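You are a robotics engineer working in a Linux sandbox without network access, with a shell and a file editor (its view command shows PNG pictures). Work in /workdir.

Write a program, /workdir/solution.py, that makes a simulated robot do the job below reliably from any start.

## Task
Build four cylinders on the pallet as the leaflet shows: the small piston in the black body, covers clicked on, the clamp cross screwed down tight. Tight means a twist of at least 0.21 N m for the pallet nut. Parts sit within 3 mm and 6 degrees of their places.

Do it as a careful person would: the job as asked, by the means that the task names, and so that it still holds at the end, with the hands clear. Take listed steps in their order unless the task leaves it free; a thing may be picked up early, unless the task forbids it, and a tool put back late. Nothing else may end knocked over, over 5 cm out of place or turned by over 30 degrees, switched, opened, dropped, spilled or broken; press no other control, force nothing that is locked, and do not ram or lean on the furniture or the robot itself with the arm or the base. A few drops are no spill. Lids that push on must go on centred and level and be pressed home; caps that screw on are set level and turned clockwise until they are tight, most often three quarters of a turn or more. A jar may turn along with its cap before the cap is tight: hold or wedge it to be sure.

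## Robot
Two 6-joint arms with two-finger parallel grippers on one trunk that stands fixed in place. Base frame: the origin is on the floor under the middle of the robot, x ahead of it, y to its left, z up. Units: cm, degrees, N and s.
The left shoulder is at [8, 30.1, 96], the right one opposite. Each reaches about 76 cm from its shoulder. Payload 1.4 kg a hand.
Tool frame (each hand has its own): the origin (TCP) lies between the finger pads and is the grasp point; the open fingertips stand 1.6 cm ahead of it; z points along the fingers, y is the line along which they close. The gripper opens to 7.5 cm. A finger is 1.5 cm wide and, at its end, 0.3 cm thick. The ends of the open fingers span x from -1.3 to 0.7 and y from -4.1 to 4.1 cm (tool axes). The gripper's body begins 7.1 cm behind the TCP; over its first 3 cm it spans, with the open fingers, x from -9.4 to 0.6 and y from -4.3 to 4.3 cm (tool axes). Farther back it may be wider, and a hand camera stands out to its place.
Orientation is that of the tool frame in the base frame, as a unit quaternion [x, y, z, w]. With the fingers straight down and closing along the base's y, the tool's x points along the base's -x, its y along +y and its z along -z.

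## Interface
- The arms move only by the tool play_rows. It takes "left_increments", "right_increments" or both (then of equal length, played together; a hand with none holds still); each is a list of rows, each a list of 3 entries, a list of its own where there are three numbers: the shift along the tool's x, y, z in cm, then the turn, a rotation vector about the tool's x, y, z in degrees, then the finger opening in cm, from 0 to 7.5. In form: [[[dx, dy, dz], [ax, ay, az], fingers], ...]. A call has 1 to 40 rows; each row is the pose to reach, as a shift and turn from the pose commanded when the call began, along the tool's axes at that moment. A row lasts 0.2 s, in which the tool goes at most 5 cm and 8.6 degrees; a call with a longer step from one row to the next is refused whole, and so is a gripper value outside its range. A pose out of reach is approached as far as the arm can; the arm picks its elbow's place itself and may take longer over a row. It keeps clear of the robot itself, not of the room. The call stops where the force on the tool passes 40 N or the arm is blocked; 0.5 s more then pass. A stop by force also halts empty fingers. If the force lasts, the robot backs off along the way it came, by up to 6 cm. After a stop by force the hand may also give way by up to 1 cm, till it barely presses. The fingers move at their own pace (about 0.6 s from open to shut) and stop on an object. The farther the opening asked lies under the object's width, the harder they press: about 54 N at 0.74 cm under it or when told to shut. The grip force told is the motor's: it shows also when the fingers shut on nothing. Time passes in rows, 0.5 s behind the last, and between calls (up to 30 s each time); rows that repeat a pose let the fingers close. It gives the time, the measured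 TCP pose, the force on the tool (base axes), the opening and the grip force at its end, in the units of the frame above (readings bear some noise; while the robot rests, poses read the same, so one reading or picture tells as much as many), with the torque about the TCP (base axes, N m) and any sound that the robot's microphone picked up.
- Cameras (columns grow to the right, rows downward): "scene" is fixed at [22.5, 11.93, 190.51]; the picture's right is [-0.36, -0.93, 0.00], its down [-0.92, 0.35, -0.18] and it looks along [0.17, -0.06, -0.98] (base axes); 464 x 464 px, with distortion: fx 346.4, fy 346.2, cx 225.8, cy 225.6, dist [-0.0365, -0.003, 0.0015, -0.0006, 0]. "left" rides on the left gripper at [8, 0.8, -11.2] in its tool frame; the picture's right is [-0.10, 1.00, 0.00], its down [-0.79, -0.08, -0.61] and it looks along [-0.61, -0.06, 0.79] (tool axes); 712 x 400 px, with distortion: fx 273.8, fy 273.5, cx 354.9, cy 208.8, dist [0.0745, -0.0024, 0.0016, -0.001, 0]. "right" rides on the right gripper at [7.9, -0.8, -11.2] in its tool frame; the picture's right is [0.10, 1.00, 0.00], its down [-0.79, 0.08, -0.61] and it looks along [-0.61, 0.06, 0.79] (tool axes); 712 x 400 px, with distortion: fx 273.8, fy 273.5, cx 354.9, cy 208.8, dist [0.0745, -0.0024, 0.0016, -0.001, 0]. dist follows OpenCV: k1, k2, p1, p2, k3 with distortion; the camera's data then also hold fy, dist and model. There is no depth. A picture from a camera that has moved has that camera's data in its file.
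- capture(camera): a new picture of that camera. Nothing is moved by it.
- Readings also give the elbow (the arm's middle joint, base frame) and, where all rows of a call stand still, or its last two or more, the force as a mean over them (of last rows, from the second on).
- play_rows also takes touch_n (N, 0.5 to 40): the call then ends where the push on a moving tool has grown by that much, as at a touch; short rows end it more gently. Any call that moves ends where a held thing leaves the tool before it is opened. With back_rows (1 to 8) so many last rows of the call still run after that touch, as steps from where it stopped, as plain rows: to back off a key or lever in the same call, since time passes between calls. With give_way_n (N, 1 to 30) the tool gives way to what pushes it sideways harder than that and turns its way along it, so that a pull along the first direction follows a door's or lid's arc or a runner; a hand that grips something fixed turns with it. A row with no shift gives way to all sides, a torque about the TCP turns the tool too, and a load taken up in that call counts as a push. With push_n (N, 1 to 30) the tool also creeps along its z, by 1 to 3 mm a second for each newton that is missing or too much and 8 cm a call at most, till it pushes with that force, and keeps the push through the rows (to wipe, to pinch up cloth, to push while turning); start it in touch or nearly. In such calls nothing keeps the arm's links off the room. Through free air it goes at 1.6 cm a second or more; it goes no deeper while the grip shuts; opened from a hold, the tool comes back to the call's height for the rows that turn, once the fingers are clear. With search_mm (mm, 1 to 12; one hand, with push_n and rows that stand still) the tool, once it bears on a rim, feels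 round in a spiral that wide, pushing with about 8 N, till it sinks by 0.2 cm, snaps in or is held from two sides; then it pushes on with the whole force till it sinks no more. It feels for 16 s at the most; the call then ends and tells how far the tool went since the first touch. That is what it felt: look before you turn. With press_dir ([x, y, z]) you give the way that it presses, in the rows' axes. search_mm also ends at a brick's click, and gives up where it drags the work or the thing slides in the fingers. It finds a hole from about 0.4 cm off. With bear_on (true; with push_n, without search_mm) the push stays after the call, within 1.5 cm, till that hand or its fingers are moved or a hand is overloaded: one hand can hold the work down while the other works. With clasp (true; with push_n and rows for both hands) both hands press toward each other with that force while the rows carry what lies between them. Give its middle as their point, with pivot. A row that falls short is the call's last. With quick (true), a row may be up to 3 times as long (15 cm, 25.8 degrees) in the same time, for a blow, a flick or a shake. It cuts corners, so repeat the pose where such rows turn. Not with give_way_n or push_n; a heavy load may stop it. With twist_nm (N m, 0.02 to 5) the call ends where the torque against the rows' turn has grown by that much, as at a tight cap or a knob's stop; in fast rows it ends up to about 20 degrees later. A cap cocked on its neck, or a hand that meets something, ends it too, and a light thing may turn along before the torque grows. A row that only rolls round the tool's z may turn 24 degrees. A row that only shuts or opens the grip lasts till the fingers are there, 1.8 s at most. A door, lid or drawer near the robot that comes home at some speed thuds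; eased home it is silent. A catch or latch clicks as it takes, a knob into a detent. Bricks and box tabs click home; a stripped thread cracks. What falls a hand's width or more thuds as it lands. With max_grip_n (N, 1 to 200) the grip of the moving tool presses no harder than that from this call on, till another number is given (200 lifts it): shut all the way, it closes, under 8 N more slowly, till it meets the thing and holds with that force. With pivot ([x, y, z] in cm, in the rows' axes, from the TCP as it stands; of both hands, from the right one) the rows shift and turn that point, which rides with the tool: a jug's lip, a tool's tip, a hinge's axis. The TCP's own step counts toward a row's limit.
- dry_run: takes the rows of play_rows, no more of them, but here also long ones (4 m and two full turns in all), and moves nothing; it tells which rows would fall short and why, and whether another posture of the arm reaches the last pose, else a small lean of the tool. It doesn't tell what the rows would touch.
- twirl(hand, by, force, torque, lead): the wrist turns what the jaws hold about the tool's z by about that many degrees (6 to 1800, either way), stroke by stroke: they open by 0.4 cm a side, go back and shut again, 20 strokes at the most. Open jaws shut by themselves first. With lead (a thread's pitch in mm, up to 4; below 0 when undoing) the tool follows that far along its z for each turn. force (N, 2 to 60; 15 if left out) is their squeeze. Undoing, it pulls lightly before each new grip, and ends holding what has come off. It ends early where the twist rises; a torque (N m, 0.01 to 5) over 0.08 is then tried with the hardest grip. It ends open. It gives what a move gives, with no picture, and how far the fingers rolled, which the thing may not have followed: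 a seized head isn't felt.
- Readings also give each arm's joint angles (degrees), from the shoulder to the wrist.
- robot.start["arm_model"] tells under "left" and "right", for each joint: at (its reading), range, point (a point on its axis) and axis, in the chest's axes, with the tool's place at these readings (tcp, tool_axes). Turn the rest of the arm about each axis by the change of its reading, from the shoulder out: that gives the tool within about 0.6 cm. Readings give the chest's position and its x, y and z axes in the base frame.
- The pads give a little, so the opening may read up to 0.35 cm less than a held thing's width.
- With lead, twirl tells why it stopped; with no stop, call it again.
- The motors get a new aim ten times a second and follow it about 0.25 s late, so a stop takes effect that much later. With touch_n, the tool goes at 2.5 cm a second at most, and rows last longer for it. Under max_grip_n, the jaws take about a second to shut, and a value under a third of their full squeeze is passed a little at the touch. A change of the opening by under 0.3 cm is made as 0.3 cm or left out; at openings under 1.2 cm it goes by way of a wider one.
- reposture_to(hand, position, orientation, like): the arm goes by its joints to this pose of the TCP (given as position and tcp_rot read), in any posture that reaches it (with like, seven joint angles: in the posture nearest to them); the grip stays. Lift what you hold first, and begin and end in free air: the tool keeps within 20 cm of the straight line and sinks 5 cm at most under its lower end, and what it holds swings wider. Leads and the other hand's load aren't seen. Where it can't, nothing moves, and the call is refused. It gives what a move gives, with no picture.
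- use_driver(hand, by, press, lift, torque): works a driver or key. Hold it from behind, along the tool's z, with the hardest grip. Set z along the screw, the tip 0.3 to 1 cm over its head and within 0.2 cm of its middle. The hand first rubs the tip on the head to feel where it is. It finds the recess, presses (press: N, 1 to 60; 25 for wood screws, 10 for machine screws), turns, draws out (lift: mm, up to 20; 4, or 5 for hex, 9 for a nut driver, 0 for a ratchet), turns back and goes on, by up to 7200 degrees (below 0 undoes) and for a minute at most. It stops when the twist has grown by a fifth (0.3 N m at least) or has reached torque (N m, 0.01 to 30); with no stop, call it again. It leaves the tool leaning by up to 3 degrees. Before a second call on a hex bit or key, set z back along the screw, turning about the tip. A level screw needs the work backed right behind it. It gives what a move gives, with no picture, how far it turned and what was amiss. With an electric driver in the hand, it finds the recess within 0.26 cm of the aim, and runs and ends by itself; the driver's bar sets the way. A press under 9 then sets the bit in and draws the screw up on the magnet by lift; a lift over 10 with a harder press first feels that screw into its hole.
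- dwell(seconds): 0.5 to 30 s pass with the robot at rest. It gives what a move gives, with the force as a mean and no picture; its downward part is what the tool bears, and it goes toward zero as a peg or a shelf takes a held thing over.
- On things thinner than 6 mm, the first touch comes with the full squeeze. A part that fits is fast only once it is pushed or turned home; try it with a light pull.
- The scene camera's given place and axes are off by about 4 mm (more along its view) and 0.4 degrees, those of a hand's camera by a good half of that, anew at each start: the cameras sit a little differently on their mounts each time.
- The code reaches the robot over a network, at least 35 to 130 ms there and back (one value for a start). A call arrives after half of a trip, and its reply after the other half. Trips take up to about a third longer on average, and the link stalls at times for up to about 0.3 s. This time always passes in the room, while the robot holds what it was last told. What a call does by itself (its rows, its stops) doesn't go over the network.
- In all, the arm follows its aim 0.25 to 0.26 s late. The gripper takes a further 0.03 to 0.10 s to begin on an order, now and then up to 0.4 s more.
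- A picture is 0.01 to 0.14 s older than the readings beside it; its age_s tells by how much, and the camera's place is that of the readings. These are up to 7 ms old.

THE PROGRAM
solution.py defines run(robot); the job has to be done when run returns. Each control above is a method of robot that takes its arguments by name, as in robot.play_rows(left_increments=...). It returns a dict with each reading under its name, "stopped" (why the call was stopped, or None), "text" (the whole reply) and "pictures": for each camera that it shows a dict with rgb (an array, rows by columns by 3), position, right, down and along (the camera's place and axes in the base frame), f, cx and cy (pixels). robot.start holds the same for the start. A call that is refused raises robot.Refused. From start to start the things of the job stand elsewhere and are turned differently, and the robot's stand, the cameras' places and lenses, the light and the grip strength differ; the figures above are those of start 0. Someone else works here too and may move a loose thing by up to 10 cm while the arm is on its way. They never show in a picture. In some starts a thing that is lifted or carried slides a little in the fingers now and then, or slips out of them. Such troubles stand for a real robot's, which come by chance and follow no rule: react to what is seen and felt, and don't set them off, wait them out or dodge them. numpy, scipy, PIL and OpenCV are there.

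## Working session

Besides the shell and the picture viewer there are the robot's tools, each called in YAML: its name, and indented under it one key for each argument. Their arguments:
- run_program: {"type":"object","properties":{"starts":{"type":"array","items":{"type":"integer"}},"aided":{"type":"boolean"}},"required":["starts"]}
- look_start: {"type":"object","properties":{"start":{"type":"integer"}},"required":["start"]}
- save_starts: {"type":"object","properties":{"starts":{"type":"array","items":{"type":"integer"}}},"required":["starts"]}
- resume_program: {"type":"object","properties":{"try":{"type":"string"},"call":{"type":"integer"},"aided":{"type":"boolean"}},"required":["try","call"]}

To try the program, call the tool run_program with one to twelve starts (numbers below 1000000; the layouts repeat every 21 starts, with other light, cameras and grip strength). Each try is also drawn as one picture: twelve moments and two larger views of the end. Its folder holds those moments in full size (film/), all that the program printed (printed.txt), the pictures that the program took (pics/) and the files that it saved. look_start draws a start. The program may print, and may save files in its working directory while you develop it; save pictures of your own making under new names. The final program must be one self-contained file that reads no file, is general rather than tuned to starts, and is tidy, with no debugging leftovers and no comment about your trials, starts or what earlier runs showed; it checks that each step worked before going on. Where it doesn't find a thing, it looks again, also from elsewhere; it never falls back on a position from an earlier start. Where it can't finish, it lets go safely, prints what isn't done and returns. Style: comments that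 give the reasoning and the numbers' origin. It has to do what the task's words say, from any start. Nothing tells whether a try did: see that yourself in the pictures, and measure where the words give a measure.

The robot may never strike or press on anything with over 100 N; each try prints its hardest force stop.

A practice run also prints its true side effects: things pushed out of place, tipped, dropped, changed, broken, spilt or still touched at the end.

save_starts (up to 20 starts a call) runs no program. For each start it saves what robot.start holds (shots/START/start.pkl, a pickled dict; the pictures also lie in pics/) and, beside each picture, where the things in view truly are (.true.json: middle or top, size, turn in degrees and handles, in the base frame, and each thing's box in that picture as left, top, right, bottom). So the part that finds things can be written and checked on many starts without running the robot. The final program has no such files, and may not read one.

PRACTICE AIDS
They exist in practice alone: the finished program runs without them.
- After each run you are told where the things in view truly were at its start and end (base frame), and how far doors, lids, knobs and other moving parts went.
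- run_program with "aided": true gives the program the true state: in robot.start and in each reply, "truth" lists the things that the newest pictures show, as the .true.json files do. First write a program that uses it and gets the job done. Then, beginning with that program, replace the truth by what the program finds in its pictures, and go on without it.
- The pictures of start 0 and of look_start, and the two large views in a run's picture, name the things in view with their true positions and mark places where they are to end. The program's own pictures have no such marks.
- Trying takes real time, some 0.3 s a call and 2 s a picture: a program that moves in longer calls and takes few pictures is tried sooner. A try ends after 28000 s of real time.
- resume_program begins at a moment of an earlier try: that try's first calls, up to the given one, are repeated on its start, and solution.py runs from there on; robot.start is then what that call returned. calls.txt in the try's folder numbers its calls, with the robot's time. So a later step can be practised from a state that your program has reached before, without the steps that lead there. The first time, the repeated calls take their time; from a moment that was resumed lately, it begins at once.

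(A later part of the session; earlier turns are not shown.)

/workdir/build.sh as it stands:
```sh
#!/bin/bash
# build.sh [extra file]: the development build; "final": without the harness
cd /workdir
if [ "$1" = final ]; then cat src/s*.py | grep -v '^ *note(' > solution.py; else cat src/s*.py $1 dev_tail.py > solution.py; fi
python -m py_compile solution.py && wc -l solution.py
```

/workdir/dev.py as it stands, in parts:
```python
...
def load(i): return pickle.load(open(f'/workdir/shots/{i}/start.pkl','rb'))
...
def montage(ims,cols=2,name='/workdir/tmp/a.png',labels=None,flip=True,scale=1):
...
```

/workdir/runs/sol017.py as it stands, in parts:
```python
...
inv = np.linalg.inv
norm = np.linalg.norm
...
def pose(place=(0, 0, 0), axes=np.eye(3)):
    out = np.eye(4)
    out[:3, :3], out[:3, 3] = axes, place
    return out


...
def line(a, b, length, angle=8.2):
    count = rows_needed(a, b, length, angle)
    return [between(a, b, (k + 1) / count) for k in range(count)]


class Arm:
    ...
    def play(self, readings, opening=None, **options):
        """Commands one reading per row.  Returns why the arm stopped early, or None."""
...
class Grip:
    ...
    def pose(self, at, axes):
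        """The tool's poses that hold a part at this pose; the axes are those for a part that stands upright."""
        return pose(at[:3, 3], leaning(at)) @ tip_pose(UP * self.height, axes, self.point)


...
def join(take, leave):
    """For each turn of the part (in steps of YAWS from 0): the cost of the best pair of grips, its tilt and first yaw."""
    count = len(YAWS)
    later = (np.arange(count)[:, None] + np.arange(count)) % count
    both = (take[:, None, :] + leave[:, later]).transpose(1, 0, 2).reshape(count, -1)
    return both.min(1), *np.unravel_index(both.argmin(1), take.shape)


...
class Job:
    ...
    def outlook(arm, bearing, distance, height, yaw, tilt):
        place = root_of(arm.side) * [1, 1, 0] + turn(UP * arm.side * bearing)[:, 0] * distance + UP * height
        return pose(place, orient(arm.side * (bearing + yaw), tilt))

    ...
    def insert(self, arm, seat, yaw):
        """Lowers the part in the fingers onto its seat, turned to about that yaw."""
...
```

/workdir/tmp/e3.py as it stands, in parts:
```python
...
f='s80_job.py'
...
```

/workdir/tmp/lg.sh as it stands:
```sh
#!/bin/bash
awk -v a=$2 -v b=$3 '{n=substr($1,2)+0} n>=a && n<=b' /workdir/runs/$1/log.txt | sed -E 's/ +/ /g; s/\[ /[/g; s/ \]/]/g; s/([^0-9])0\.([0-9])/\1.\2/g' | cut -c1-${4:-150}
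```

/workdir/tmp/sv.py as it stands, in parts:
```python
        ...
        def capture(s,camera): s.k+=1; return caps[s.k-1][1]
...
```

View /workdir/tmp/a.png

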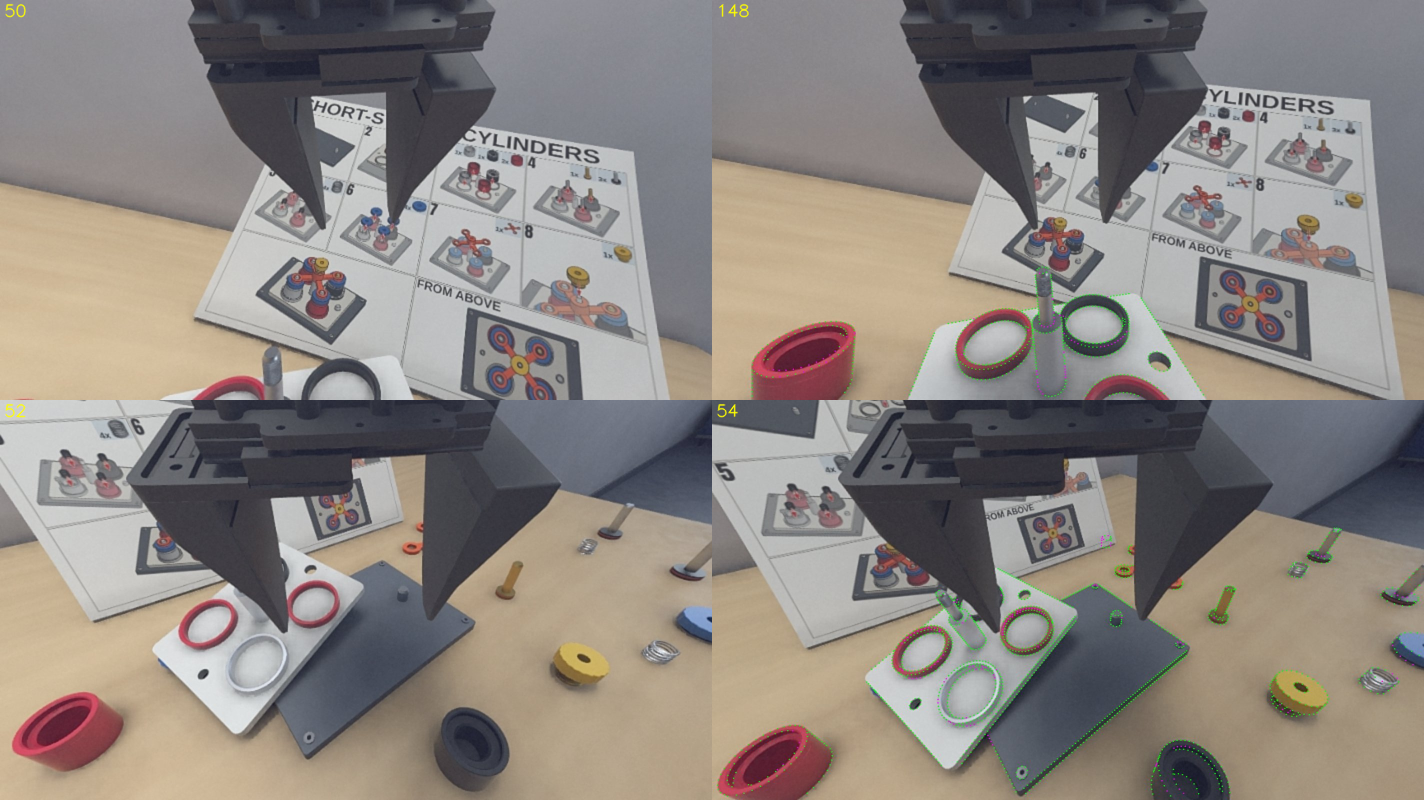

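```bash
cd /workdir && cat > tmp/age2.py <<'E'
import sys,re,pickle,glob; sys.path.insert(0,'/workdir')
import numpy as np
for d in sorted(glob.glob('runs/01[4-7]_start*')):
    try: f=open(d+'/rec.pkl','rb')
    except: continue
    ages=[];n=0
    while n<80:
        try: name,kw,rep=pickle.load(f)
        except EOFError: break
        n+=1
        if name=='capture': ages+= [p['age_s'] for p in rep['pictures'].values()]
    bad=[];tot=0
    for l in open(d+'/log.txt'):
        if 'look shift' in l:
            s=[(float(a),int(b)) for a,b in re.findall(r' [a-z]+:([\d.]+)/(\d+)',l)]
            if sum(b for a,b in s)>40:
                tot+=1
                if sum(a*b for a,b in s)/sum(b for a,b in s)<0.55: bad.append(int(l[1:].split()[0]))
    print(d[5:],'age %.3f..%.3f'%(min(ages),max(ages)),tot,len(bad),bad[:12])
E
python tmp/age2.py
```

```text
014_start1 age 0.108..0.137 171 0 []
014_start10 age 0.017..0.048 79 22 [96, 104, 106, 115, 123, 131, 140, 142, 146, 150, 152, 159]
014_start11 age 0.097..0.128 164 1 [26]
014_start12 age 0.108..0.141 163 0 []
014_start13 age 0.019..0.057 93 2 [72, 211]
014_start14 age 0.022..0.052 61 10 [13, 34, 36, 38, 48, 60, 70, 72, 80, 82]
014_start15 age 0.023..0.054 135 0 []
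014_start2 age 0.016..0.049 164 2 [349, 362]
014_start6 age 0.110..0.143 175 0 []
014_start7 age 0.023..0.053 83 12 [73, 77, 83, 124, 128, 132, 134, 138, 142, 176, 180, 186]
014_start8 age 0.023..0.055 157 0 []
014_start9 age 0.094..0.122 36 0 []
015_start5 age 0.028..0.054 21 0 []
016_start26 age 0.097..0.129 48 0 []
016_start28 age 0.024..0.051 189 2 [145, 148]
016_start30 age 0.021..0.055 50 0 []
016_start31 age 0.109..0.139 30 3 [81, 99, 101]
016_start34 age 0.023..0.050 89 6 [53, 57, 92, 94, 222, 228]
016_start35 age 0.016..0.047 57 0 []
016_start36 age 0.019..0.052 47 0 []
016_start37 age 0.019..0.051 44 0 []
016_start38 age 0.018..0.047 44 0 []
016_start39 age 0.019..0.052 43 0 []
016_start40 age 0.022..0.055 41 0 []
016_start41 age 0.018..0.051 43 0 []
017_start13 age 0.024..0.056 97 2 [121, 267]
017_start28 age 0.022..0.053 46 3 [30, 56, 58]
017_start31 age 0.109..0.140 147 37 [50, 52, 56, 58, 62, 64, 68, 70, 74, 76, 80, 82]
017_start34 age 0.022..0.054 60 0 []
```

```bash
cd /workdir && cat > tmp/ex.py <<'E'
def run(robot):
    job = Job(robot); arm = job.arms[0]
    for a in job.arms: a.play(line(a.aim, job.outlook(a, *job.PARK), 4.6))
    qa = np.array([30.9, 57.7, 0.0, 35.7, 68.9, 97.6, 44.7]); 
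    A = pose([51.43, 1.77, 90.49], Rotation.from_quat([-0.128, 0.978, -0.042, 0.161]).as_matrix())
    B = pose([60.87, 3.67, 91.12], Rotation.from_quat([-0.114, 0.909, -0.13, 0.38]).as_matrix())
    arm.play(line(arm.aim, A, 4.5))
    sift = cv2.SIFT_create()
    for rep in range(4):
        goal = (B, A)[rep % 2]
        rows = line(arm.aim, goal, 4.5, 7.8 if rep < 2 else 4)
        arm.play(rows + rows[-1:])
        ps = [robot.capture(camera='left')['pictures']['left'] for _ in range(12)]
        t = robot.dwell(seconds=1)['t']
        last = robot.capture(camera='left')['pictures']['left']
        k0, d0 = sift.detectAndCompute(cv2.cvtColor(last['rgb'], 7), None)
        out = []
        for p in ps:
            k, d = sift.detectAndCompute(cv2.cvtColor(p['rgb'], 7), None)
            m = [a for a, b in cv2.BFMatcher().knnMatch(d, d0, 2) if a.distance < .7 * b.distance]
            s = np.array([np.subtract(k[a.queryIdx].pt, k0[a.trainIdx].pt) for a in m])
            out.append('%.1f,%.1f(%.2f)' % (*np.median(s, 0), np.degrees(norm(np.array(p['along']) - last['along']))))
        print(len(rows), ' '.join(out))
E
./build.sh tmp/ex.py
```

```text
2485 solution.py
```

run_program:
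  starts: [31,1]
  aided: true

```text
start 31: the program ran to its end; ended at 28 s after 63 calls; force stops 0; side effects: none; picture: runs/018_start31/film.png
truly, at the start (base frame, cm): cylinder pallet middle [70.5, 33.0, 78.0], turned -17.0 degrees; cylinder body middle [34.4, 8.7, 75.6], turned -46.0 degrees; large piston middle [67.0, -1.0, 76.3], turned 6.0 degrees; return spring middle [63.9, -36.5, 74.8], turned -4.0 degrees; cylinder body middle [42.8, -2.0, 75.6], turned 53.0 degrees; small piston middle [50.3, -20.0, 76.3], turned 29.0 degrees; return spring middle [48.7, -36.0, 74.8], turned 88.0 degrees; cylinder body middle [37.1, 21.1, 75.6], turned -83.0 degrees; large piston middle [39.9, -38.5, 76.3], turned -34.0 degrees; return spring middle [31.5, -11.7, 74.8], turned 162.0 degrees; cylinder body middle [60.9, 18.6, 75.6], turned -39.0 degrees; large piston middle [48.5, -42.5, 76.3], turned 25.0 degrees; return spring middle [38.0, -22.1, 74.8], turned -165.0 degrees; clamp cross middle [62.3, -23.4, 75.1], turned -63.0 degrees; cylinder cover middle [53.6, 21.4, 74.7], turned 101.0 degrees; cylinder cover middle [36.5, -29.1, 74.7], turned 59.0 degrees
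truly, at the end (base frame, cm): cylinder pallet middle [70.5, 33.0, 78.0], turned -17.0 degrees; cylinder body middle [34.4, 8.7, 75.6], turned -46.0 degrees; large piston middle [67.0, -1.0, 76.3], turned 6.0 degrees; return spring middle [63.9, -36.5, 74.8], turned -4.0 degrees; cylinder body middle [42.8, -2.0, 75.6], turned 53.0 degrees; small piston middle [50.3, -20.0, 76.3], turned 29.0 degrees; return spring middle [48.7, -36.0, 74.8], turned 88.0 degrees; cylinder body middle [37.1, 21.1, 75.6], turned -83.0 degrees; large piston middle [39.9, -38.5, 76.3], turned -34.0 degrees; return spring middle [31.5, -11.7, 74.8], turned 162.0 degrees; cylinder body middle [60.9, 18.6, 75.6], turned -39.0 degrees; large piston middle [48.5, -42.5, 76.3], turned 25.0 degrees; return spring middle [38.0, -22.1, 74.8], turned -165.0 degrees; clamp cross middle [62.3, -23.4, 75.1], turned -63.0 degrees; cylinder cover middle [53.6, 21.4, 74.7], turned 101.0 degrees; cylinder cover middle [36.5, -29.1, 74.7], turned 59.0 degrees
4 2.0,-5.5(0.02) 0.3,-0.7(0.01) 0.1,-0.0(0.01) 0.1,-0.0(0.01) 0.1,-0.0(0.01) 0.1,-0.0(0.01) 0.1,-0.0(0.01) 0.1,-0.0(0.01) 0.1,-0.0(0.01) 0.1,-0.0(0.01) 0.1,-0.0(0.01) 0.1,-0.0(0.01)
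4 -9.4,24.6(0.26) -10.9,27.2(0.33) -12.6,28.1(0.48) -13.3,27.9(0.47) -10.3,25.1(0.40) -11.4,22.9(0.36) -10.9,19.9(0.39) -8.3,16.7(0.40) -6.6,12.9(0.38) -4.8,10.8(0.37) -4.2,8.3(0.38) -2.2,4.9(0.11)
8 0.2,-0.4(0.04) 0.1,-0.1(0.03) 0.1,-0.1(0.03) 0.1,-0.1(0.03) 0.1,-0.1(0.03) 0.1,-0.1(0.03) 0.1,-0.1(0.03) 0.1,-0.1(0.03) 0.1,-0.1(0.02) 0.1,-0.1(0.02) 0.1,-0.1(0.01) 0.1,-0.1(0.03)
8 -9.7,24.9(0.29) -11.3,25.1(0.35) -9.0,22.4(0.36) -8.7,19.5(0.35) -8.2,18.5(0.35) -6.7,14.8(0.37) -4.8,12.4(0.38) -5.0,9.5(0.37) -3.3,6.6(0.10) -1.0,2.4(0.01) -0.2,0.4(0.01) -0.1,0.0(0.01)
real 57 cpu 5

start 1: the program ran to its end; ended at 26 s after 63 calls; force stops 0; side effects: none; picture: runs/018_start1/film.png
truly, at the start (base frame, cm): cylinder pallet middle [56.9, 26.0, 78.0], turned 94.0 degrees; cylinder body middle [44.6, 35.3, 75.6], turned 94.0 degrees; large piston middle [42.3, -32.3, 76.3], turned -118.0 degrees; return spring middle [33.7, -32.3, 74.8], turned 137.0 degrees; cylinder body middle [43.4, 22.6, 75.6], turned 54.0 degrees; small piston middle [41.3, 14.1, 76.3], turned 121.0 degrees; return spring middle [46.9, -0.9, 74.8], turned 4.0 degrees; cylinder body middle [62.5, 38.6, 75.6], turned 81.0 degrees; large piston middle [52.2, -42.8, 76.3], turned -156.0 degrees; return spring middle [39.6, -27.8, 74.8], turned 13.0 degrees; cylinder body middle [68.3, 4.4, 75.6], turned -68.0 degrees; large piston middle [44.3, -41.1, 76.3], turned -149.0 degrees; return spring middle [38.2, -35.4, 74.8], turned -87.0 degrees; clamp cross middle [62.0, -24.1, 75.1], turned -141.0 degrees; cylinder cover middle [49.8, 41.8, 74.7], turned 107.0 degrees; cylinder cover middle [43.0, -7.4, 74.7], turned -166.0 degrees
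truly, at the end (base frame, cm): cylinder pallet middle [56.9, 26.0, 78.0], turned 94.0 degrees; cylinder body middle [44.6, 35.3, 75.6], turned 94.0 degrees; large piston middle [42.3, -32.3, 76.3], turned -118.0 degrees; return spring middle [33.7, -32.3, 74.8], turned 137.0 degrees; cylinder body middle [43.4, 22.6, 75.6], turned 54.0 degrees; small piston middle [41.3, 14.1, 76.3], turned 121.0 degrees; return spring middle [46.9, -0.9, 74.8], turned 4.0 degrees; cylinder body middle [62.5, 38.6, 75.6], turned 81.0 degrees; large piston middle [52.2, -42.8, 76.3], turned -156.0 degrees; return spring middle [39.6, -27.8, 74.8], turned 13.0 degrees; cylinder body middle [68.3, 4.4, 75.6], turned -68.0 degrees; large piston middle [44.3, -41.1, 76.3], turned -149.0 degrees; return spring middle [38.2, -35.4, 74.8], turned -87.0 degrees; clamp cross middle [62.0, -24.1, 75.1], turned -141.0 degrees; cylinder cover middle [49.8, 41.8, 74.7], turned 107.0 degrees; cylinder cover middle [43.0, -7.4, 74.7], turned -166.0 degrees
4 0.1,0.1(0.02) 0.1,0.1(0.01) 0.1,0.1(0.01) 0.0,0.1(0.01) 0.0,0.1(0.01) 0.0,0.1(0.01) 0.1,0.1(0.01) 0.0,0.0(0.01) 0.0,0.0(0.01) 0.0,0.0(0.01) 0.0,0.0(0.01) 0.0,0.0(0.01)
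4 0.1,-0.7(0.06) 0.0,-0.2(0.04) -0.0,-0.1(0.02) -0.0,-0.1(0.02) -0.0,-0.1(0.01) -0.0,-0.1(0.01) -0.0,-0.1(0.01) -0.0,-0.1(0.01) -0.0,-0.1(0.01) -0.0,-0.1(0.01) -0.0,-0.1(0.01) -0.0,-0.1(0.01)
8 0.1,0.1(0.05) 0.0,0.1(0.06) 0.0,0.1(0.04) 0.0,0.1(0.02) 0.0,0.1(0.02) 0.0,0.1(0.01) 0.0,0.1(0.01) 0.0,0.1(0.01) 0.0,0.1(0.01) 0.0,0.1(0.01) 0.0,0.1(0.01) 0.0,0.1(0.01)
8 0.1,-0.3(0.09) 0.1,-0.3(0.05) -0.0,-0.1(0.03) -0.0,-0.1(0.01) -0.0,-0.1(0.01) -0.0,-0.1(0.01) -0.0,-0.1(0.01) -0.0,-0.1(0.01) -0.0,-0.1(0.01) -0.0,-0.1(0.00) -0.0,-0.1(0.00) -0.0,-0.1(0.00)
real 55 cpu 5
```

```bash
cd /workdir && cat > tmp/age3.py <<'E'
import sys,re,pickle,glob; sys.path.insert(0,'/workdir')
import numpy as np
from scipy.spatial.transform import Rotation as Rot
np.set_printoptions(suppress=True, linewidth=200, precision=3)
def camP(p):
    T=np.eye(4); T[:3,:3]=np.array([p['right'],p['down'],p['along']]).T; T[:3,3]=p['position']; return T
def toolP(r,a):
    T=np.eye(4); T[:3,:3]=Rot.from_quat(r[a+'_tcp_rot']).as_matrix(); T[:3,3]=r[a+'_position']; return T
def series(d):
    f=open(d+'/rec.pkl','rb'); n=-1; out={}
    while 1:
        try: name,kw,rep=pickle.load(f)
        except EOFError: break
        n+=1
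        if name=='start': M={a:np.linalg.inv(toolP(rep,a))@camP(rep['pictures'][a]) for a in ('left','right')}
        if name=='capture':
            a=kw['camera']; C=camP(rep['pictures'][a]); E=toolP(last,a)@M[a]
            out[n]=(np.linalg.norm((C-E)[:3,3]),np.degrees(Rot.from_matrix(C[:3,:3]@E[:3,:3].T).magnitude()),np.array(last[a+'_contact_force']),np.array(last[a+'_wrist_torque']))
            keys=list(rep.keys()),list(rep['pictures'][a].keys()),rep['text'],rep['pictures'][a]['along']
        elif 'left_position' in rep: last=rep
    return out,keys
if __name__=='__main__':
  for d in sys.argv[1:]:
    d='runs/'+d; S,keys=series(d); bad=[];good=[]
    for l in open(d+'/log.txt'):
        if 'look shift' in l:
            s=[(float(a),int(b)) for a,b in re.findall(r' [a-z]+:([\d.]+)/(\d+)',l)]; n=int(l[1:].split()[0])
            if sum(b for a,b in s)>40 and n>28: (bad if sum(a*b for a,b in s)/sum(b for a,b in s)<0.55 else good).append(S[n][:2])
    print(d,'good',len(good),np.percentile(good,[10,50,75,90,100],axis=0).T.ravel())
    if bad: print('   bad',len(bad),np.percentile(bad,[0,10,25,50,100],axis=0).T.ravel())
  print(keys)
E
python tmp/age3.py 017_start31 014_start1 014_start6 014_start8 016_start28 014_start12
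```

```text
runs/017_start31 good 98 [0.02  0.048 0.075 0.093 0.232 0.047 0.114 0.145 0.171 0.391]
   bad 37 [0.016 0.032 0.049 0.062 0.237 0.048 0.065 0.096 0.157 0.322]
runs/014_start1 good 158 [0.035 0.077 0.11  0.174 0.243 0.044 0.089 0.11  0.125 0.211]
runs/014_start6 good 162 [0.043 0.086 0.126 0.165 0.26  0.054 0.104 0.137 0.149 0.255]
runs/014_start8 good 144 [0.054 0.088 0.109 0.129 0.23  0.05  0.1   0.135 0.177 0.3  ]
runs/016_start28 good 175 [0.071 0.101 0.119 0.134 0.25  0.05  0.086 0.114 0.152 0.267]
   bad 2 [0.092 0.094 0.096 0.101 0.109 0.116 0.122 0.131 0.145 0.174]
runs/014_start12 good 150 [0.027 0.059 0.074 0.093 0.196 0.058 0.105 0.144 0.186 0.257]
(['stopped', 'text', 'taken', 'truth', 'pictures'], ['position', 'right', 'down', 'along', 'f', 'cx', 'cy', 'fy', 'dist', 'model', 'age_s', 'rgb'], 'taken', array([ 0.725, -0.601, -0.338]))
```

```bash
cd /workdir && cat > tmp/age4.py <<'E'
import sys,re,glob
import numpy as np
np.set_printoptions(suppress=True, linewidth=200, precision=2)
for d in sorted(glob.glob('runs/01[24-7]_start*')):
    A=[];B=[];rows=0
    for l in open(d+'/log.txt'):
        m=re.search(r' [lr] (\d+) rows',l)
        if m: rows=max(rows,int(m.group(1)))
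        m=re.search(r'look shift \[(.*?)\] \[(.*?)\]',l)
        if m and int(l[1:].split()[0])>60:
            t,r=[np.linalg.norm([float(x) for x in g.split()]) for g in m.groups()]
            if t>0: (A if rows<=4 else B).append((t,r))
            rows=0
    if len(A)>8: print(d[5:].ljust(12),'short',len(A),np.percentile(A,[50,90,100],axis=0).T.ravel(),' long',len(B),np.percentile(B,[50,90,100],axis=0).T.ravel())
E
python tmp/age4.py
```

```text
012_start0   short 63 [0.04 0.08 0.12 0.04 0.07 0.1 ]  long 66 [0.05 0.11 0.24 0.05 0.12 0.19]
012_start1   short 24 [0.09 0.14 0.16 0.05 0.1  0.11]  long 13 [0.07 0.2  0.26 0.05 0.15 0.32]
012_start2   short 83 [0.06 0.1  0.19 0.04 0.08 0.19]  long 61 [0.06 0.16 0.42 0.04 0.13 0.31]
012_start3   short 76 [0.05 0.1  0.17 0.04 0.09 0.13]  long 72 [0.05 0.11 0.18 0.06 0.12 0.19]
012_start4   short 67 [0.06 0.12 0.2  0.04 0.09 0.15]  long 81 [0.06 0.13 0.29 0.05 0.1  0.15]
012_start6   short 16 [0.07 0.15 0.18 0.05 0.08 0.09]  long 15 [0.09 0.19 0.33 0.05 0.14 0.22]
012_start7   short 74 [0.05 0.1  0.19 0.04 0.08 0.12]  long 48 [0.07 0.15 0.19 0.06 0.12 0.17]
012_start8   short 37 [0.05 0.11 0.16 0.04 0.08 0.15]  long 23 [0.06 0.11 0.12 0.06 0.09 0.16]
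014_start1   short 58 [0.05 0.09 0.16 0.05 0.1  0.16]  long 90 [0.06 0.12 0.27 0.05 0.13 0.19]
014_start10  short 17 [0.12 0.58 0.83 0.14 0.25 0.61]  long 31 [0.1  0.22 0.63 0.14 0.23 0.57]
014_start11  short 67 [0.05 0.08 0.16 0.04 0.09 0.16]  long 73 [0.05 0.11 0.18 0.05 0.14 0.31]
014_start12  short 68 [0.06 0.1  0.12 0.06 0.09 0.19]  long 75 [0.05 0.13 0.18 0.05 0.13 0.18]
014_start13  short 13 [0.01 0.08 0.28 0.04 0.25 0.95]  long 58 [0.08 0.17 0.86 0.11 0.21 1.01]
014_start15  short 57 [0.04 0.09 0.12 0.05 0.08 0.1 ]  long 56 [0.06 0.13 0.22 0.05 0.14 0.2 ]
014_start2   short 68 [0.06 0.12 0.57 0.06 0.1  0.17]  long 74 [0.07 0.18 0.38 0.05 0.15 0.27]
014_start6   short 76 [0.05 0.1  0.15 0.05 0.09 0.14]  long 78 [0.06 0.13 0.24 0.05 0.13 0.23]
014_start8   short 68 [0.05 0.11 0.15 0.05 0.1  0.16]  long 66 [0.05 0.11 0.2  0.05 0.14 0.3 ]
016_start26  short 15 [0.05 0.07 0.08 0.05 0.07 0.09]  long 14 [0.05 0.12 0.15 0.07 0.25 0.31]
016_start28  short 80 [0.03 0.06 0.13 0.04 0.08 0.15]  long 93 [0.04 0.07 0.1  0.05 0.08 0.1 ]
016_start30  short 15 [0.05 0.08 0.1  0.04 0.1  0.16]  long 15 [0.07 0.18 0.22 0.09 0.21 0.3 ]
016_start34  short 28 [0.06 0.13 1.15 0.06 0.54 2.21]  long 32 [0.09 0.19 1.18 0.1  0.2  2.01]
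016_start35  short 19 [0.05 0.1  0.15 0.07 0.12 0.21]  long 18 [0.07 0.19 0.27 0.07 0.13 0.16]
016_start36  short 16 [0.06 0.12 0.16 0.06 0.12 0.18]  long 13 [0.07 0.11 0.18 0.08 0.22 0.3 ]
016_start37  short 13 [0.06 0.12 0.15 0.06 0.08 0.09]  long 11 [0.07 0.13 0.29 0.08 0.14 0.25]
016_start38  short 15 [0.04 0.07 0.1  0.05 0.1  0.12]  long 10 [0.04 0.1  0.11 0.07 0.17 0.28]
016_start39  short 10 [0.05 0.1  0.11 0.04 0.09 0.1 ]  long 11 [0.08 0.1  0.17 0.05 0.16 0.17]
016_start40  short 14 [0.04 0.09 0.15 0.05 0.1  0.12]  long 10 [0.08 0.11 0.14 0.12 0.15 0.16]
016_start41  short 15 [0.05 0.07 0.11 0.06 0.1  0.13]  long 10 [0.09 0.13 0.19 0.06 0.11 0.14]
017_start13  short 24 [0.06 0.1  0.17 0.06 0.09 0.16]  long 51 [0.07 0.15 0.63 0.1  0.2  0.49]
017_start28  short 10 [0.04 0.08 0.1  0.04 0.12 0.12]  long 13 [0.08 0.12 0.19 0.1  0.14 0.15]
017_start31  short 45 [0.09 0.3  0.58 0.08 0.24 0.49]  long 51 [0.18 0.55 0.63 0.18 0.54 0.85]
017_start34  short 15 [0.06 0.1  0.17 0.06 0.11 0.13]  long 24 [0.1  0.29 1.44 0.1  0.21 1.36]
```

```bash
cd /workdir && tmp/lg.sh 017_start31 210 210 400; grep -h "out of reach" runs/01[2-7]*/log.txt | sed -E 's/.*approached as far as the arm can: //' | cut -c1-150 | sed -E 's/[0-9.]+/N/g' | sort | uniq -c | sort -rn | head; tmp/lg.sh 017_start34 208 219 200;  python -c "
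from dev import *
import cv2
a=cv2.imread('runs/017_start28/look/0146.jpg')[:,:,::-1]; b=cv2.imread('runs/017_start34/look/0208.jpg')[:,:,::-1]
c=cv2.imread('runs/017_start34/look/0210.jpg')[:,:,::-1]; d=cv2.imread('runs/017_start34/look/0216.jpg')
ims=[a,b,c]+([d[:,:,::-1]] if d is not None else [])
montage([cv2.resize(i,None,fx=.5,fy=.5,interpolation=cv2.INTER_AREA) for i in ims],2,flip=False)"
```

```text
[210 277] l 3 rows [34.93 8.34 77.88] lag [0. 0. 0.] F [-.6 -.5 2.8] T [.04 .03 .09] w 5.79 ["left hand out of reach, approached as far as the arm can: row 3 (row 3: the arm would meet the robot's body; short by .4 cm and .0 degrees)", 'stops so far: 2, the hardest at 40 N']
[210 277] FAILURE the hand met something over the red body
     73 row N (row N: joint N at its end (N is at the shoulder); short by N cm and N degrees)']
      6 row N (row N: the arm can't take that pose from this posture; short by N cm and N degrees)"]
      5 row N (row N: the arm would meet the other arm; short by N cm and N degrees)']
      2 [N N] TROUBLE the left hand was stopped on its way: out of reach
      1 row N (row N: the arm would meet the robot's body; short by N cm and N degrees)", 'stops so far: N, the hardest at N N']
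      1 row N (row N: joint N at its end (N is at the shoulder); short by N cm and N degrees)', 'stops so far: N, the hardest at N N']
[208 273] look shift [.13 .04 .04] [-.07 -.14 .14] basepl:.97/172 cover:1.00/33 largep:.99/10 spring:.87/18 cover:.86/58 redbod:.83/27 clampc:.95/67 smallp:.96/30 cover:1.00/41 pallet:.87/295 blackb:.
[208 273] FALLEN silver body [44.63 10.8 77.25] lean 92 .6419213973799123 34.35000000000004
[208 273] HOP silver body [44.63 10.8] left cost 35.9 tilt 45 yaw 10 Pinch lean 92 to 102 [40.05 27.17 76.61] False
[209 278] l 12 rows [46.21 10.9 82.36] lag [-.02 .21 -.13] F [2.5 -.8 -.1] T [.02 .05 -.08] w 5.74 
[210 278] look shift [.16 .22 .14] [-.05 .06 .06] basepl:.92/21 redbod:.87/62 cover:.93/42 pallet:.89/278 blackb:.75/35 redbod:.75/33 silver:.47/65
[210 278] gap .43938 miss [.32 .18 4.59]
[211 280] l 4 rows [46.1 11.16 78.38] lag [-.08 -.01 -.12] F [-.8 .9 .7] T [.02 .05 -.03] w 5.74 
[212 280] l 1 rows [45.95 11.01 77.79] lag [.02 -.08 -0.] F [-.3 -.7 .8] T [0. .01 -.02] w 5.74 
[213 281] l 1 rows [46.14 10.93 77.93] lag [-.07 -.07 -.03] F [-1.3 1.3 1.2] T [-.01 -.05 -.01] w 5.74 
[214 282] l 1 rows [46.11 10.87 77.96] lag [-.13 .01 -.08] F [-.5 .4 .6] T [.02 .01 -.02] w 5.74 
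[215 283] l 1 rows [46.05 10.95 77.89] lag [-.13 0. -.06] F [0. -.3 .8] T [-.01 -.01 -.02] w 5.74 
[216 283] look shift [.1 -.01 .14] [-.01 -.01 -0.] basepl:.98/61 redbod:.99/27 cover:.94/15 pallet:.82/350 blackb:.51/22 redbod:.93/36 silver:.37/45
[216 283] looked for ['silver body'] new []
[216 283] gap .43938 miss [.1 0. .11]
[217 287] l 15 rows [38.71 13.43 89.12] lag [-.08 -.04 -.12] F [-1.9 1.1 .2] T [0. 0. 0.] w 7.46 
[218 287] look shift [-.01 -.04 .02] [-.08 -0. -.07] basepl:.93/159 largep:.84/44 largep:.66/26 spring:.82/10 spring:.78/8 spring:.85/16 cover:.92/60 redbod:.92/35 smallp:.99/33 pallet:.72/278 blackb:
[218 287] FAILURE no silver body is within reach
[218 287] TROUBLE no silver body is within reach
[219 290] l 10 rows [33.3 42.78 96.89] lag [-.12 -.1 .11] F [.5 0. .3] T [-.03 -.03 .01] w 7.46 
```

View /workdir/tmp/a.png

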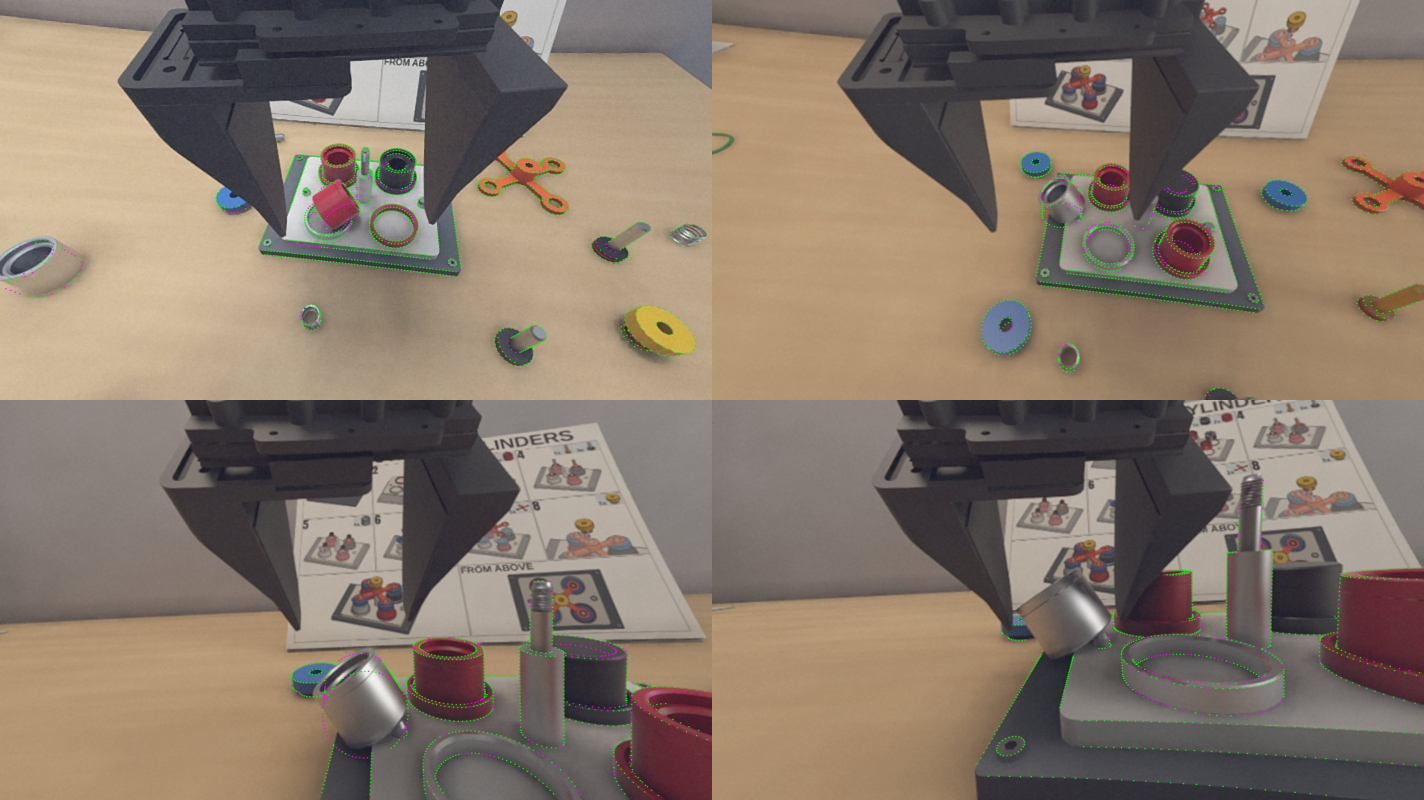

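```bash
cd /workdir && sed -n 1,199p src/s40_fit.py; sed -n '/^class LooseSearch/,$p' src/s55_find.py
```

```text
# ---------------------------------------------------------------- fitting solids to a picture


class Picture:
    """One camera picture, with its lens, and its colours scaled so that the bench top is WOOD."""

    def __init__(self, data, gain=None):
        self.focal, self.middle = np.array([data["f"], data["fy"]]), np.array([data["cx"], data["cy"]])
        self.lens = np.array(data["dist"], float)
        axes = np.array([data["right"], data["down"], data["along"]], float).T
        self.read = pose(data["position"], Rotation.from_matrix(axes).as_matrix())
        self.raw = data["rgb"]
        self.height, self.width = self.raw.shape[:2]
        # The wood is by far the largest thing of its hue: red over green over blue, by moderate steps.
        r, g, b = (cv2.blur(self.raw, (3, 3))[::3, ::3].reshape(-1, 3) + 1.0).T
        wood = (r > 1.05 * g) & (r < 1.6 * g) & (g > 1.15 * b) & (g < 2.1 * b) & (r > 50)
        if wood.mean() > (0.02 if gain is None else 0.12):
            gain = COLOUR[WOOD] / [np.median(r[wood]), np.median(g[wood]), np.median(b[wood])]
        self.gain = np.ones(3, np.float32) if gain is None else np.float32(gain)
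        # A lens blurs light, not grey levels.  Only in light (about their square) does a blurred edge stay in place.
        self.light = cv2.GaussianBlur((self.raw * self.gain) ** 2, (0, 0), 0.6)
        self.rgb = np.sqrt(self.light)

    def project(self, points):
        x, y = np.moveaxis(points[..., :2] / np.maximum(points[..., 2:], 1e-3), -1, 0)
        k1, k2, p1, p2, _ = self.lens
        rr = x * x + y * y
        # Far outside the picture the lens polynomial folds back, so it is held at its value for r^2 = 4.
        held = np.minimum(rr, 4.0)
        k = 1 + k1 * held + k2 * held * held
        near = rr < 4.0
        bent = np.stack([x * k + near * (2 * p1 * x * y + p2 * (rr + 2 * x * x)),
                         y * k + near * (p1 * (rr + 2 * y * y) + 2 * p2 * x * y)], -1)
        return bent * self.focal + self.middle

    def rays(self, pixels):
        pixels = np.asarray(pixels, float).reshape(-1, 2)
        rays = np.c_[(pixels - self.middle) / self.focal, np.ones(len(pixels))]
        for _ in range(5):
            rays[:, :2] += 0.85 * (pixels - self.project(rays)) / self.focal
        return rays

    def inside(self, pixels, margin=2):
        return ((pixels >= margin) & (pixels <= [self.width - 1 - margin, self.height - 1 - margin])).all(-1)

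    def sample(self, image, pixels):
        flat = pixels.reshape(len(pixels), -1, 2).astype(np.float32)
        found = cv2.remap(image, flat[..., 0], flat[..., 1], cv2.INTER_CUBIC, borderMode=cv2.BORDER_REPLICATE)
        return found.reshape(pixels.shape[:-1] + image.shape[2:])

    def pull(self, points, normals):
        """How many pixels points move along their normals in the picture, per cm along the camera's axes."""
        here = self.project(points)
        return np.stack([((self.project(points + 1e-3 * e) - here) * normals).sum(1) for e in np.eye(3)], 1) * 1e3


def pixel_slopes(points, pull, frame):
    """The same for shifts and turns (degrees) of the points along and about the axes of frame."""
    return np.c_[pull @ frame[:3, :3], np.radians(np.cross(points - frame[:3, 3], pull) @ frame[:3, :3])]


def peaks(strength, steps):
    """Local maxima along each row, placed between the samples by a parabola: (places, heights), 0 high elsewhere."""
    before, at, after = strength[:, :-2], strength[:, 1:-1], strength[:, 2:]
    peak = (at >= before) & (at > after) & (before > 0) & (after > 0)
    return steps[1:-1] + (steps[1] - steps[0]) / 2 * (after - before) / np.maximum(2 * at - before - after, 1e-6) * peak, at * peak


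class Edges:
    """The edges that the first `count` of things should show in a picture; poses are in the camera's frame."""

    def __init__(self, picture, things, count, gap=3.0, outline_only=False):
        self.picture = picture
        columns = []
        for i, (shape, at) in enumerate(things[:count]):
            points, along, number = shape.edges(-at[:3, 3] @ at[:3, :3], gap / picture.focal[0])
            columns.append((points, carry(at, points), along @ at[:3, :3].T, number, np.full(len(points), i)))
        own, points, along, number, owner = [np.concatenate(column) for column in zip(*columns)]
        pixels = picture.project(points)
        way = picture.project(points + 0.01 * along) - pixels
        normal = unit(np.c_[-way[:, 1], way[:, 0]])
        index = np.flatnonzero(picture.inside(pixels, 3) & (points[:, 2] > 2))
        depth = cast(things, points[index] / points[index, 2:])[0]
        index = index[depth > points[index, 2] - 0.03]
        # What lies just to either side tells whether there is an edge at all, and between which colours.  A crease
        # within one colour is weak, and of use only where no change of colour lies within two pixels.
        sides = picture.rays(np.concatenate([pixels[index] + k * normal[index] for k in (-0.25, 0.25, -2, 2)]))
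        depth, stuff, facing, which = [np.array(np.split(column, 4)) for column in cast(things, sides)]
        change = stuff[0] != stuff[1]
        crease = ((facing[2] * facing[3]).sum(1) < 0.5) | (abs(depth[0] - depth[1]) > 0.8)
        crease &= ((facing[0] * facing[1]).sum(1) < 0.85) | (abs(depth[0] - depth[1]) > 0.8)
        keep = change | (crease & (stuff[2:] == stuff[0]).all(0) & (not outline_only))
        keep &= ~((stuff == FINGER) & (depth < points[index, 2] + 1.0)).any(0)
        stuff = stuff[:2]
        index, self.stuff, self.change = index[keep], stuff[:, keep], change[keep]
        self.own, self.points, self.number, self.owner = own[index], points[index], number[index], owner[index]
        self.pixels, self.normal = pixels[index], normal[index]
        step = COLOUR[self.stuff[1]] - COLOUR[self.stuff[0]]
        # Close under a part the white pallet lies in such deep shadow that it is the darker of the two.
        shaded = np.diff(COLOUR[self.stuff] * np.where(self.stuff == WHITE, 0.33, 1)[..., None], axis=0)[0]
        self.ways = unit(np.stack([step, np.where(norm(shaded, axis=1, keepdims=True) > 60, shaded, step)], 1))
        # Bare metal mirrors its surroundings, and like colours differ by shading only: such edges have no known sign.
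        metal = np.isin(self.stuff, (STEEL, COIL, SILVER)).any(0)
        self.signed = (norm(step, axis=1) > np.where(metal, 110, 35)) & (self.stuff != VOID).all(0)
        self.weight = np.where(self.signed, 1.0, np.where(self.change, 0.6, 0.3))

    def strength(self, slope):
        """How well colour slopes (edge, place, colour) agree with each edge."""
        size = norm(slope, axis=-1)
        along = (slope @ self.ways.transpose(0, 2, 1)).max(-1)
        return np.where(self.signed[:, None], size * np.clip(along / (size + 1e-6) / 0.7, 0, 1), size)

    def best_shift(self, reach):
        """The shift in the picture, up to reach pixels, that lays most of the edges on edges of the right kind."""
        step = 1 if reach <= 8 else 2
        rgb = cv2.GaussianBlur(self.picture.rgb, (0, 0), 0.6 * step)
        slopes = [cv2.Sobel(rgb, -1, dx, 1 - dx, scale=1 / 8) for dx in (1, 0)]
        span = np.arange(-(reach // step), reach // step + 1) * step
        shifts = np.stack(np.meshgrid(span, span), -1).reshape(-1, 2)
        shifts = shifts[norm(shifts, axis=1) <= reach]
        some = self.pick(np.flatnonzero(self.change)[::max(1, self.change.sum() // 250)])
        u, v = np.moveaxis(np.rint(some.pixels).astype(int)[:, None] + shifts, -1, 0)
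        u, v = u.clip(0, self.picture.width - 1), v.clip(0, self.picture.height - 1)
        across = slopes[0][v, u] * some.normal[:, :1, None] + slopes[1][v, u] * some.normal[:, 1:, None]
        along = slopes[1][v, u] * some.normal[:, :1, None] - slopes[0][v, u] * some.normal[:, 1:, None]
        s = np.maximum(some.strength(across) - 0.7 * norm(along, axis=-1), 0)
        score = some.weight @ (s / (s + 8.0)) * (1 - 0.15 * (norm(shifts, axis=1) / reach) ** 2)
        return shifts[score.argmax()].astype(float)

    def pick(self, index):
        out = copy.copy(self)
        for name, value in vars(self).items():
            if name != "picture":
                setattr(out, name, value[:, index] if name == "stuff" else value[index])
        return out

    def candidates(self, reach, shift):
        """Along each edge's normal: places (pixels from the edge) where the colour changes fastest, and how fast,
        in grey levels per pixel."""
        steps = np.arange(-reach - 1, reach + 1.01, 0.5)
        along = self.normal[:, ::-1] * [1, -1]
        line = (self.pixels + shift)[:, None] + steps[:, None] * self.normal[:, None]
        light = sum(self.picture.sample(self.picture.light, line + k * along[:, None]) for k in (-1.2, 0, 1.2)).clip(1) / 3
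        slope = (light[:, 2:] - light[:, :-2]) / (2 * np.sqrt(light.mean(1, keepdims=True)))
        place, strength = peaks(self.strength(slope) * self.picture.inside(line[:, 1:-1], 1), steps[1:-1])
        return place + (self.normal @ shift)[:, None], strength


class Fit:
    """Moves things (in the camera's frame) till their edges lie on the picture's.

    The unknowns are steps of six numbers: one of the whole room against the camera, then one of each thing in its
    own frame; `doubt` is their covariance.  `room` moves with the things and `hand` with the camera; these two only
    hide things or give them a background.
    """

    def __init__(self, picture, things, doubt, room=(), hand=(), reaches=(4, 2), search=0):
        count = len(things)
        prior = inv(doubt)
        self.state, self.doubt = np.zeros(len(prior)), doubt
        self.poses, motion = [at for _, at in things], np.eye(4)
        self.shares, self.counts, self.edges = np.zeros(count), np.zeros(count), None
        for stage, reach in enumerate(reaches):
            scene = [(shape, at) for (shape, _), at in zip(things, self.poses)]
            scene += [(shape, motion @ at) for shape, at in room] + list(hand)
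            edges = Edges(picture, scene, count, gap=4.0 if reach > 4 else 3.0, outline_only=reach > 4)
            if edges.change.sum() < 6:
                return
            shift = edges.best_shift(search) if search and stage == 0 else np.zeros(2)
            place, strength = edges.candidates(reach, shift)
            # Grain makes slopes of 2 or 3 grey levels; of two edges near each other the stronger is liked better.
            firm, liking = strength ** 2 / (strength ** 2 + 5.0 ** 2), strength / (strength + 15.0)
            rows, offset = np.arange(len(place)), edges.normal @ shift
            points, here = edges.points, np.zeros(len(place))
            for width in np.geomspace(0.7 * reach, max(0.5, 0.2 * reach), 5):
                j = (liking * np.exp(-0.5 * ((place - offset[:, None]) / (1.5 * width)) ** 2)).argmax(1)
                aim = place[rows, j]
                weight = edges.weight * firm[rows, j] / (1 + ((aim - offset) / width) ** 2) ** 2
                pull = picture.pull(points, edges.normal)
                slopes = np.zeros((len(points), len(prior)))
                slopes[:, :6] = pixel_slopes(points, pull, motion)
                for i, at in enumerate(self.poses):
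                    own = edges.owner == i
                    slopes[own, 6 + 6 * i:12 + 6 * i] = pixel_slopes(points[own], pull[own], at)
                information = slopes.T @ (slopes * weight[:, None]) + prior
                self.state += np.linalg.solve(information, slopes.T @ (weight * (aim - here)) - prior @ self.state)
                motion = step_pose(self.state[:6])
                self.poses = [motion @ at @ step_pose(self.state[6 + 6 * i:12 + 6 * i]) for i, (_, at) in enumerate(things)]
                stack = np.array(self.poses)[edges.owner]
                points = np.einsum("kij,kj->ki", stack[:, :3, :3], edges.own) + stack[:, :3, 3]
                offset = here = ((picture.project(points) - edges.pixels) * edges.normal).sum(1)
        self.edges, self.doubt = edges, inv(information)
        # An edge counts as found where a clear change of colour lies within a pixel of it.
        self.found = (abs(aim - here) < 1.0) & (strength[rows, j] > 4.0)
        worth = edges.weight * np.where(edges.change, 1.0, 0.5)
        self.counts = np.bincount(edges.owner, worth, count)
        self.shares = np.bincount(edges.owner, worth * self.found, count) / np.maximum(self.counts, 1e-6)


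class LooseSearch(Search):
    """Tries a part that may have fallen, in all the ways that it can lie, wherever the picture shows something new."""

    def __init__(self, picture, eye, solids):
        super().__init__(picture, eye, [])
        depth, stuff, _, which = cast(solids, self.rays)
        # Such a part may touch the known things.
        self.known, self.margin = depth.reshape(self.known.shape), -0.4
        # New is what differs from the usual colour of the surface that should show there: by 12 % in hue or 30 % in light.
        small = cv2.resize(picture.rgb, self.known.shape[::-1], interpolation=cv2.INTER_AREA)
        colour, surfaces = np.log(small.reshape(-1, 3) + 4), which * len(COLOUR) + stuff
        for surface in np.unique(surfaces):
            colour[surfaces == surface] -= np.median(colour[surfaces == surface], 0)
        new = (abs(np.diff(colour)).max(1) > 0.12) | (abs(colour.mean(1)) > 0.3)
        new = cv2.resize(np.uint8(new & (stuff != FINGER)).reshape(self.known.shape), (picture.width, picture.height), interpolation=cv2.INTER_NEAREST)
        new = cv2.morphologyEx(new, cv2.MORPH_OPEN, np.ones((5, 5)))
        self.maps.update({"new": new > 0, "near new": widened(new, 15)})

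    def poses(self, kind, middle, reach, columns):
        """Likely poses, on the bench or on top of the columns (x, y, top, radius), the best first."""
        grid, found = self.grid(kind, middle, reach), []
        for floor in (0, 1.0, 1.8, 2.6, 5.0, 5.9):
            under = columns[abs(columns[:, 2] - TABLE_Z - floor) < 0.45]
            borne = (norm(grid[:, None, :2] - under[:, :2], axis=-1) < under[:, 3] + 0.5 * kind.radius).any(1) | (floor == 0)
            for lean in kind.leans if borne.any() else ():
                # A round part leans any way by its yaw alone.
                for way in (0, 90, 180, 270) if lean and kind.period else (0,):
                    rest = pose(axes=turn(turn(UP * way)[:, 1] * lean)) @ pose(-UP * np.concatenate([at for _, at in kind.core])[:, 2].mean())
                    lift = UP * (floor - kind.lowest(rest))
                    places = grid[borne][self.test(grid[borne], lift[None], "near new")[1] > 0]
                    yaws = np.arange(0, kind.period, 7.5) if kind.period else np.arange(0, 360 if lean % 180 else 1, 15)
                    found += self.best(kind, moved(rest, lift), np.c_[np.repeat(places[:, :2], len(yaws), 0), np.tile(np.radians(yaws), len(places))])
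        return [at for _, at in sorted(found, key=lambda one: -one[0])]

    def best(self, kind, rest, places):
        """The best few of the places (x, y, yaw) for a part in its resting pose, with their scores."""
        score, found = np.ones(len(places)), []
        for colour, points, least in [(*group, 0.7) for group in kind.core] + [("new", np.concatenate([at for _, at in kind.core]), 0.3)]:
            if len(places):
                seen, right = self.test(places, carry(rest, points), colour)
                keep = (right >= least * seen) & (seen >= 0.5 * len(points))
                places, score = places[keep], (score * right / np.maximum(seen, 1) * (seen / len(points)) ** 0.2)[keep]
        while len(places) and len(found) < 4:
            best = places[score.argmax()]
            close = (norm(places[:, :2] - best[:2], axis=1) < 0.7 * kind.radius) & (abs(wrap(np.degrees(places[:, 2] - best[2]))) < 40)
            top = close & (places[:, 2] == best[2]) & (score > 0.97 * score.max())
            found.append((score.max(), upright(*places[top, :2].mean(0), TABLE_Z, np.degrees(best[2])) @ rest))
            places, score = places[~close], score[~close]
        return found
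```

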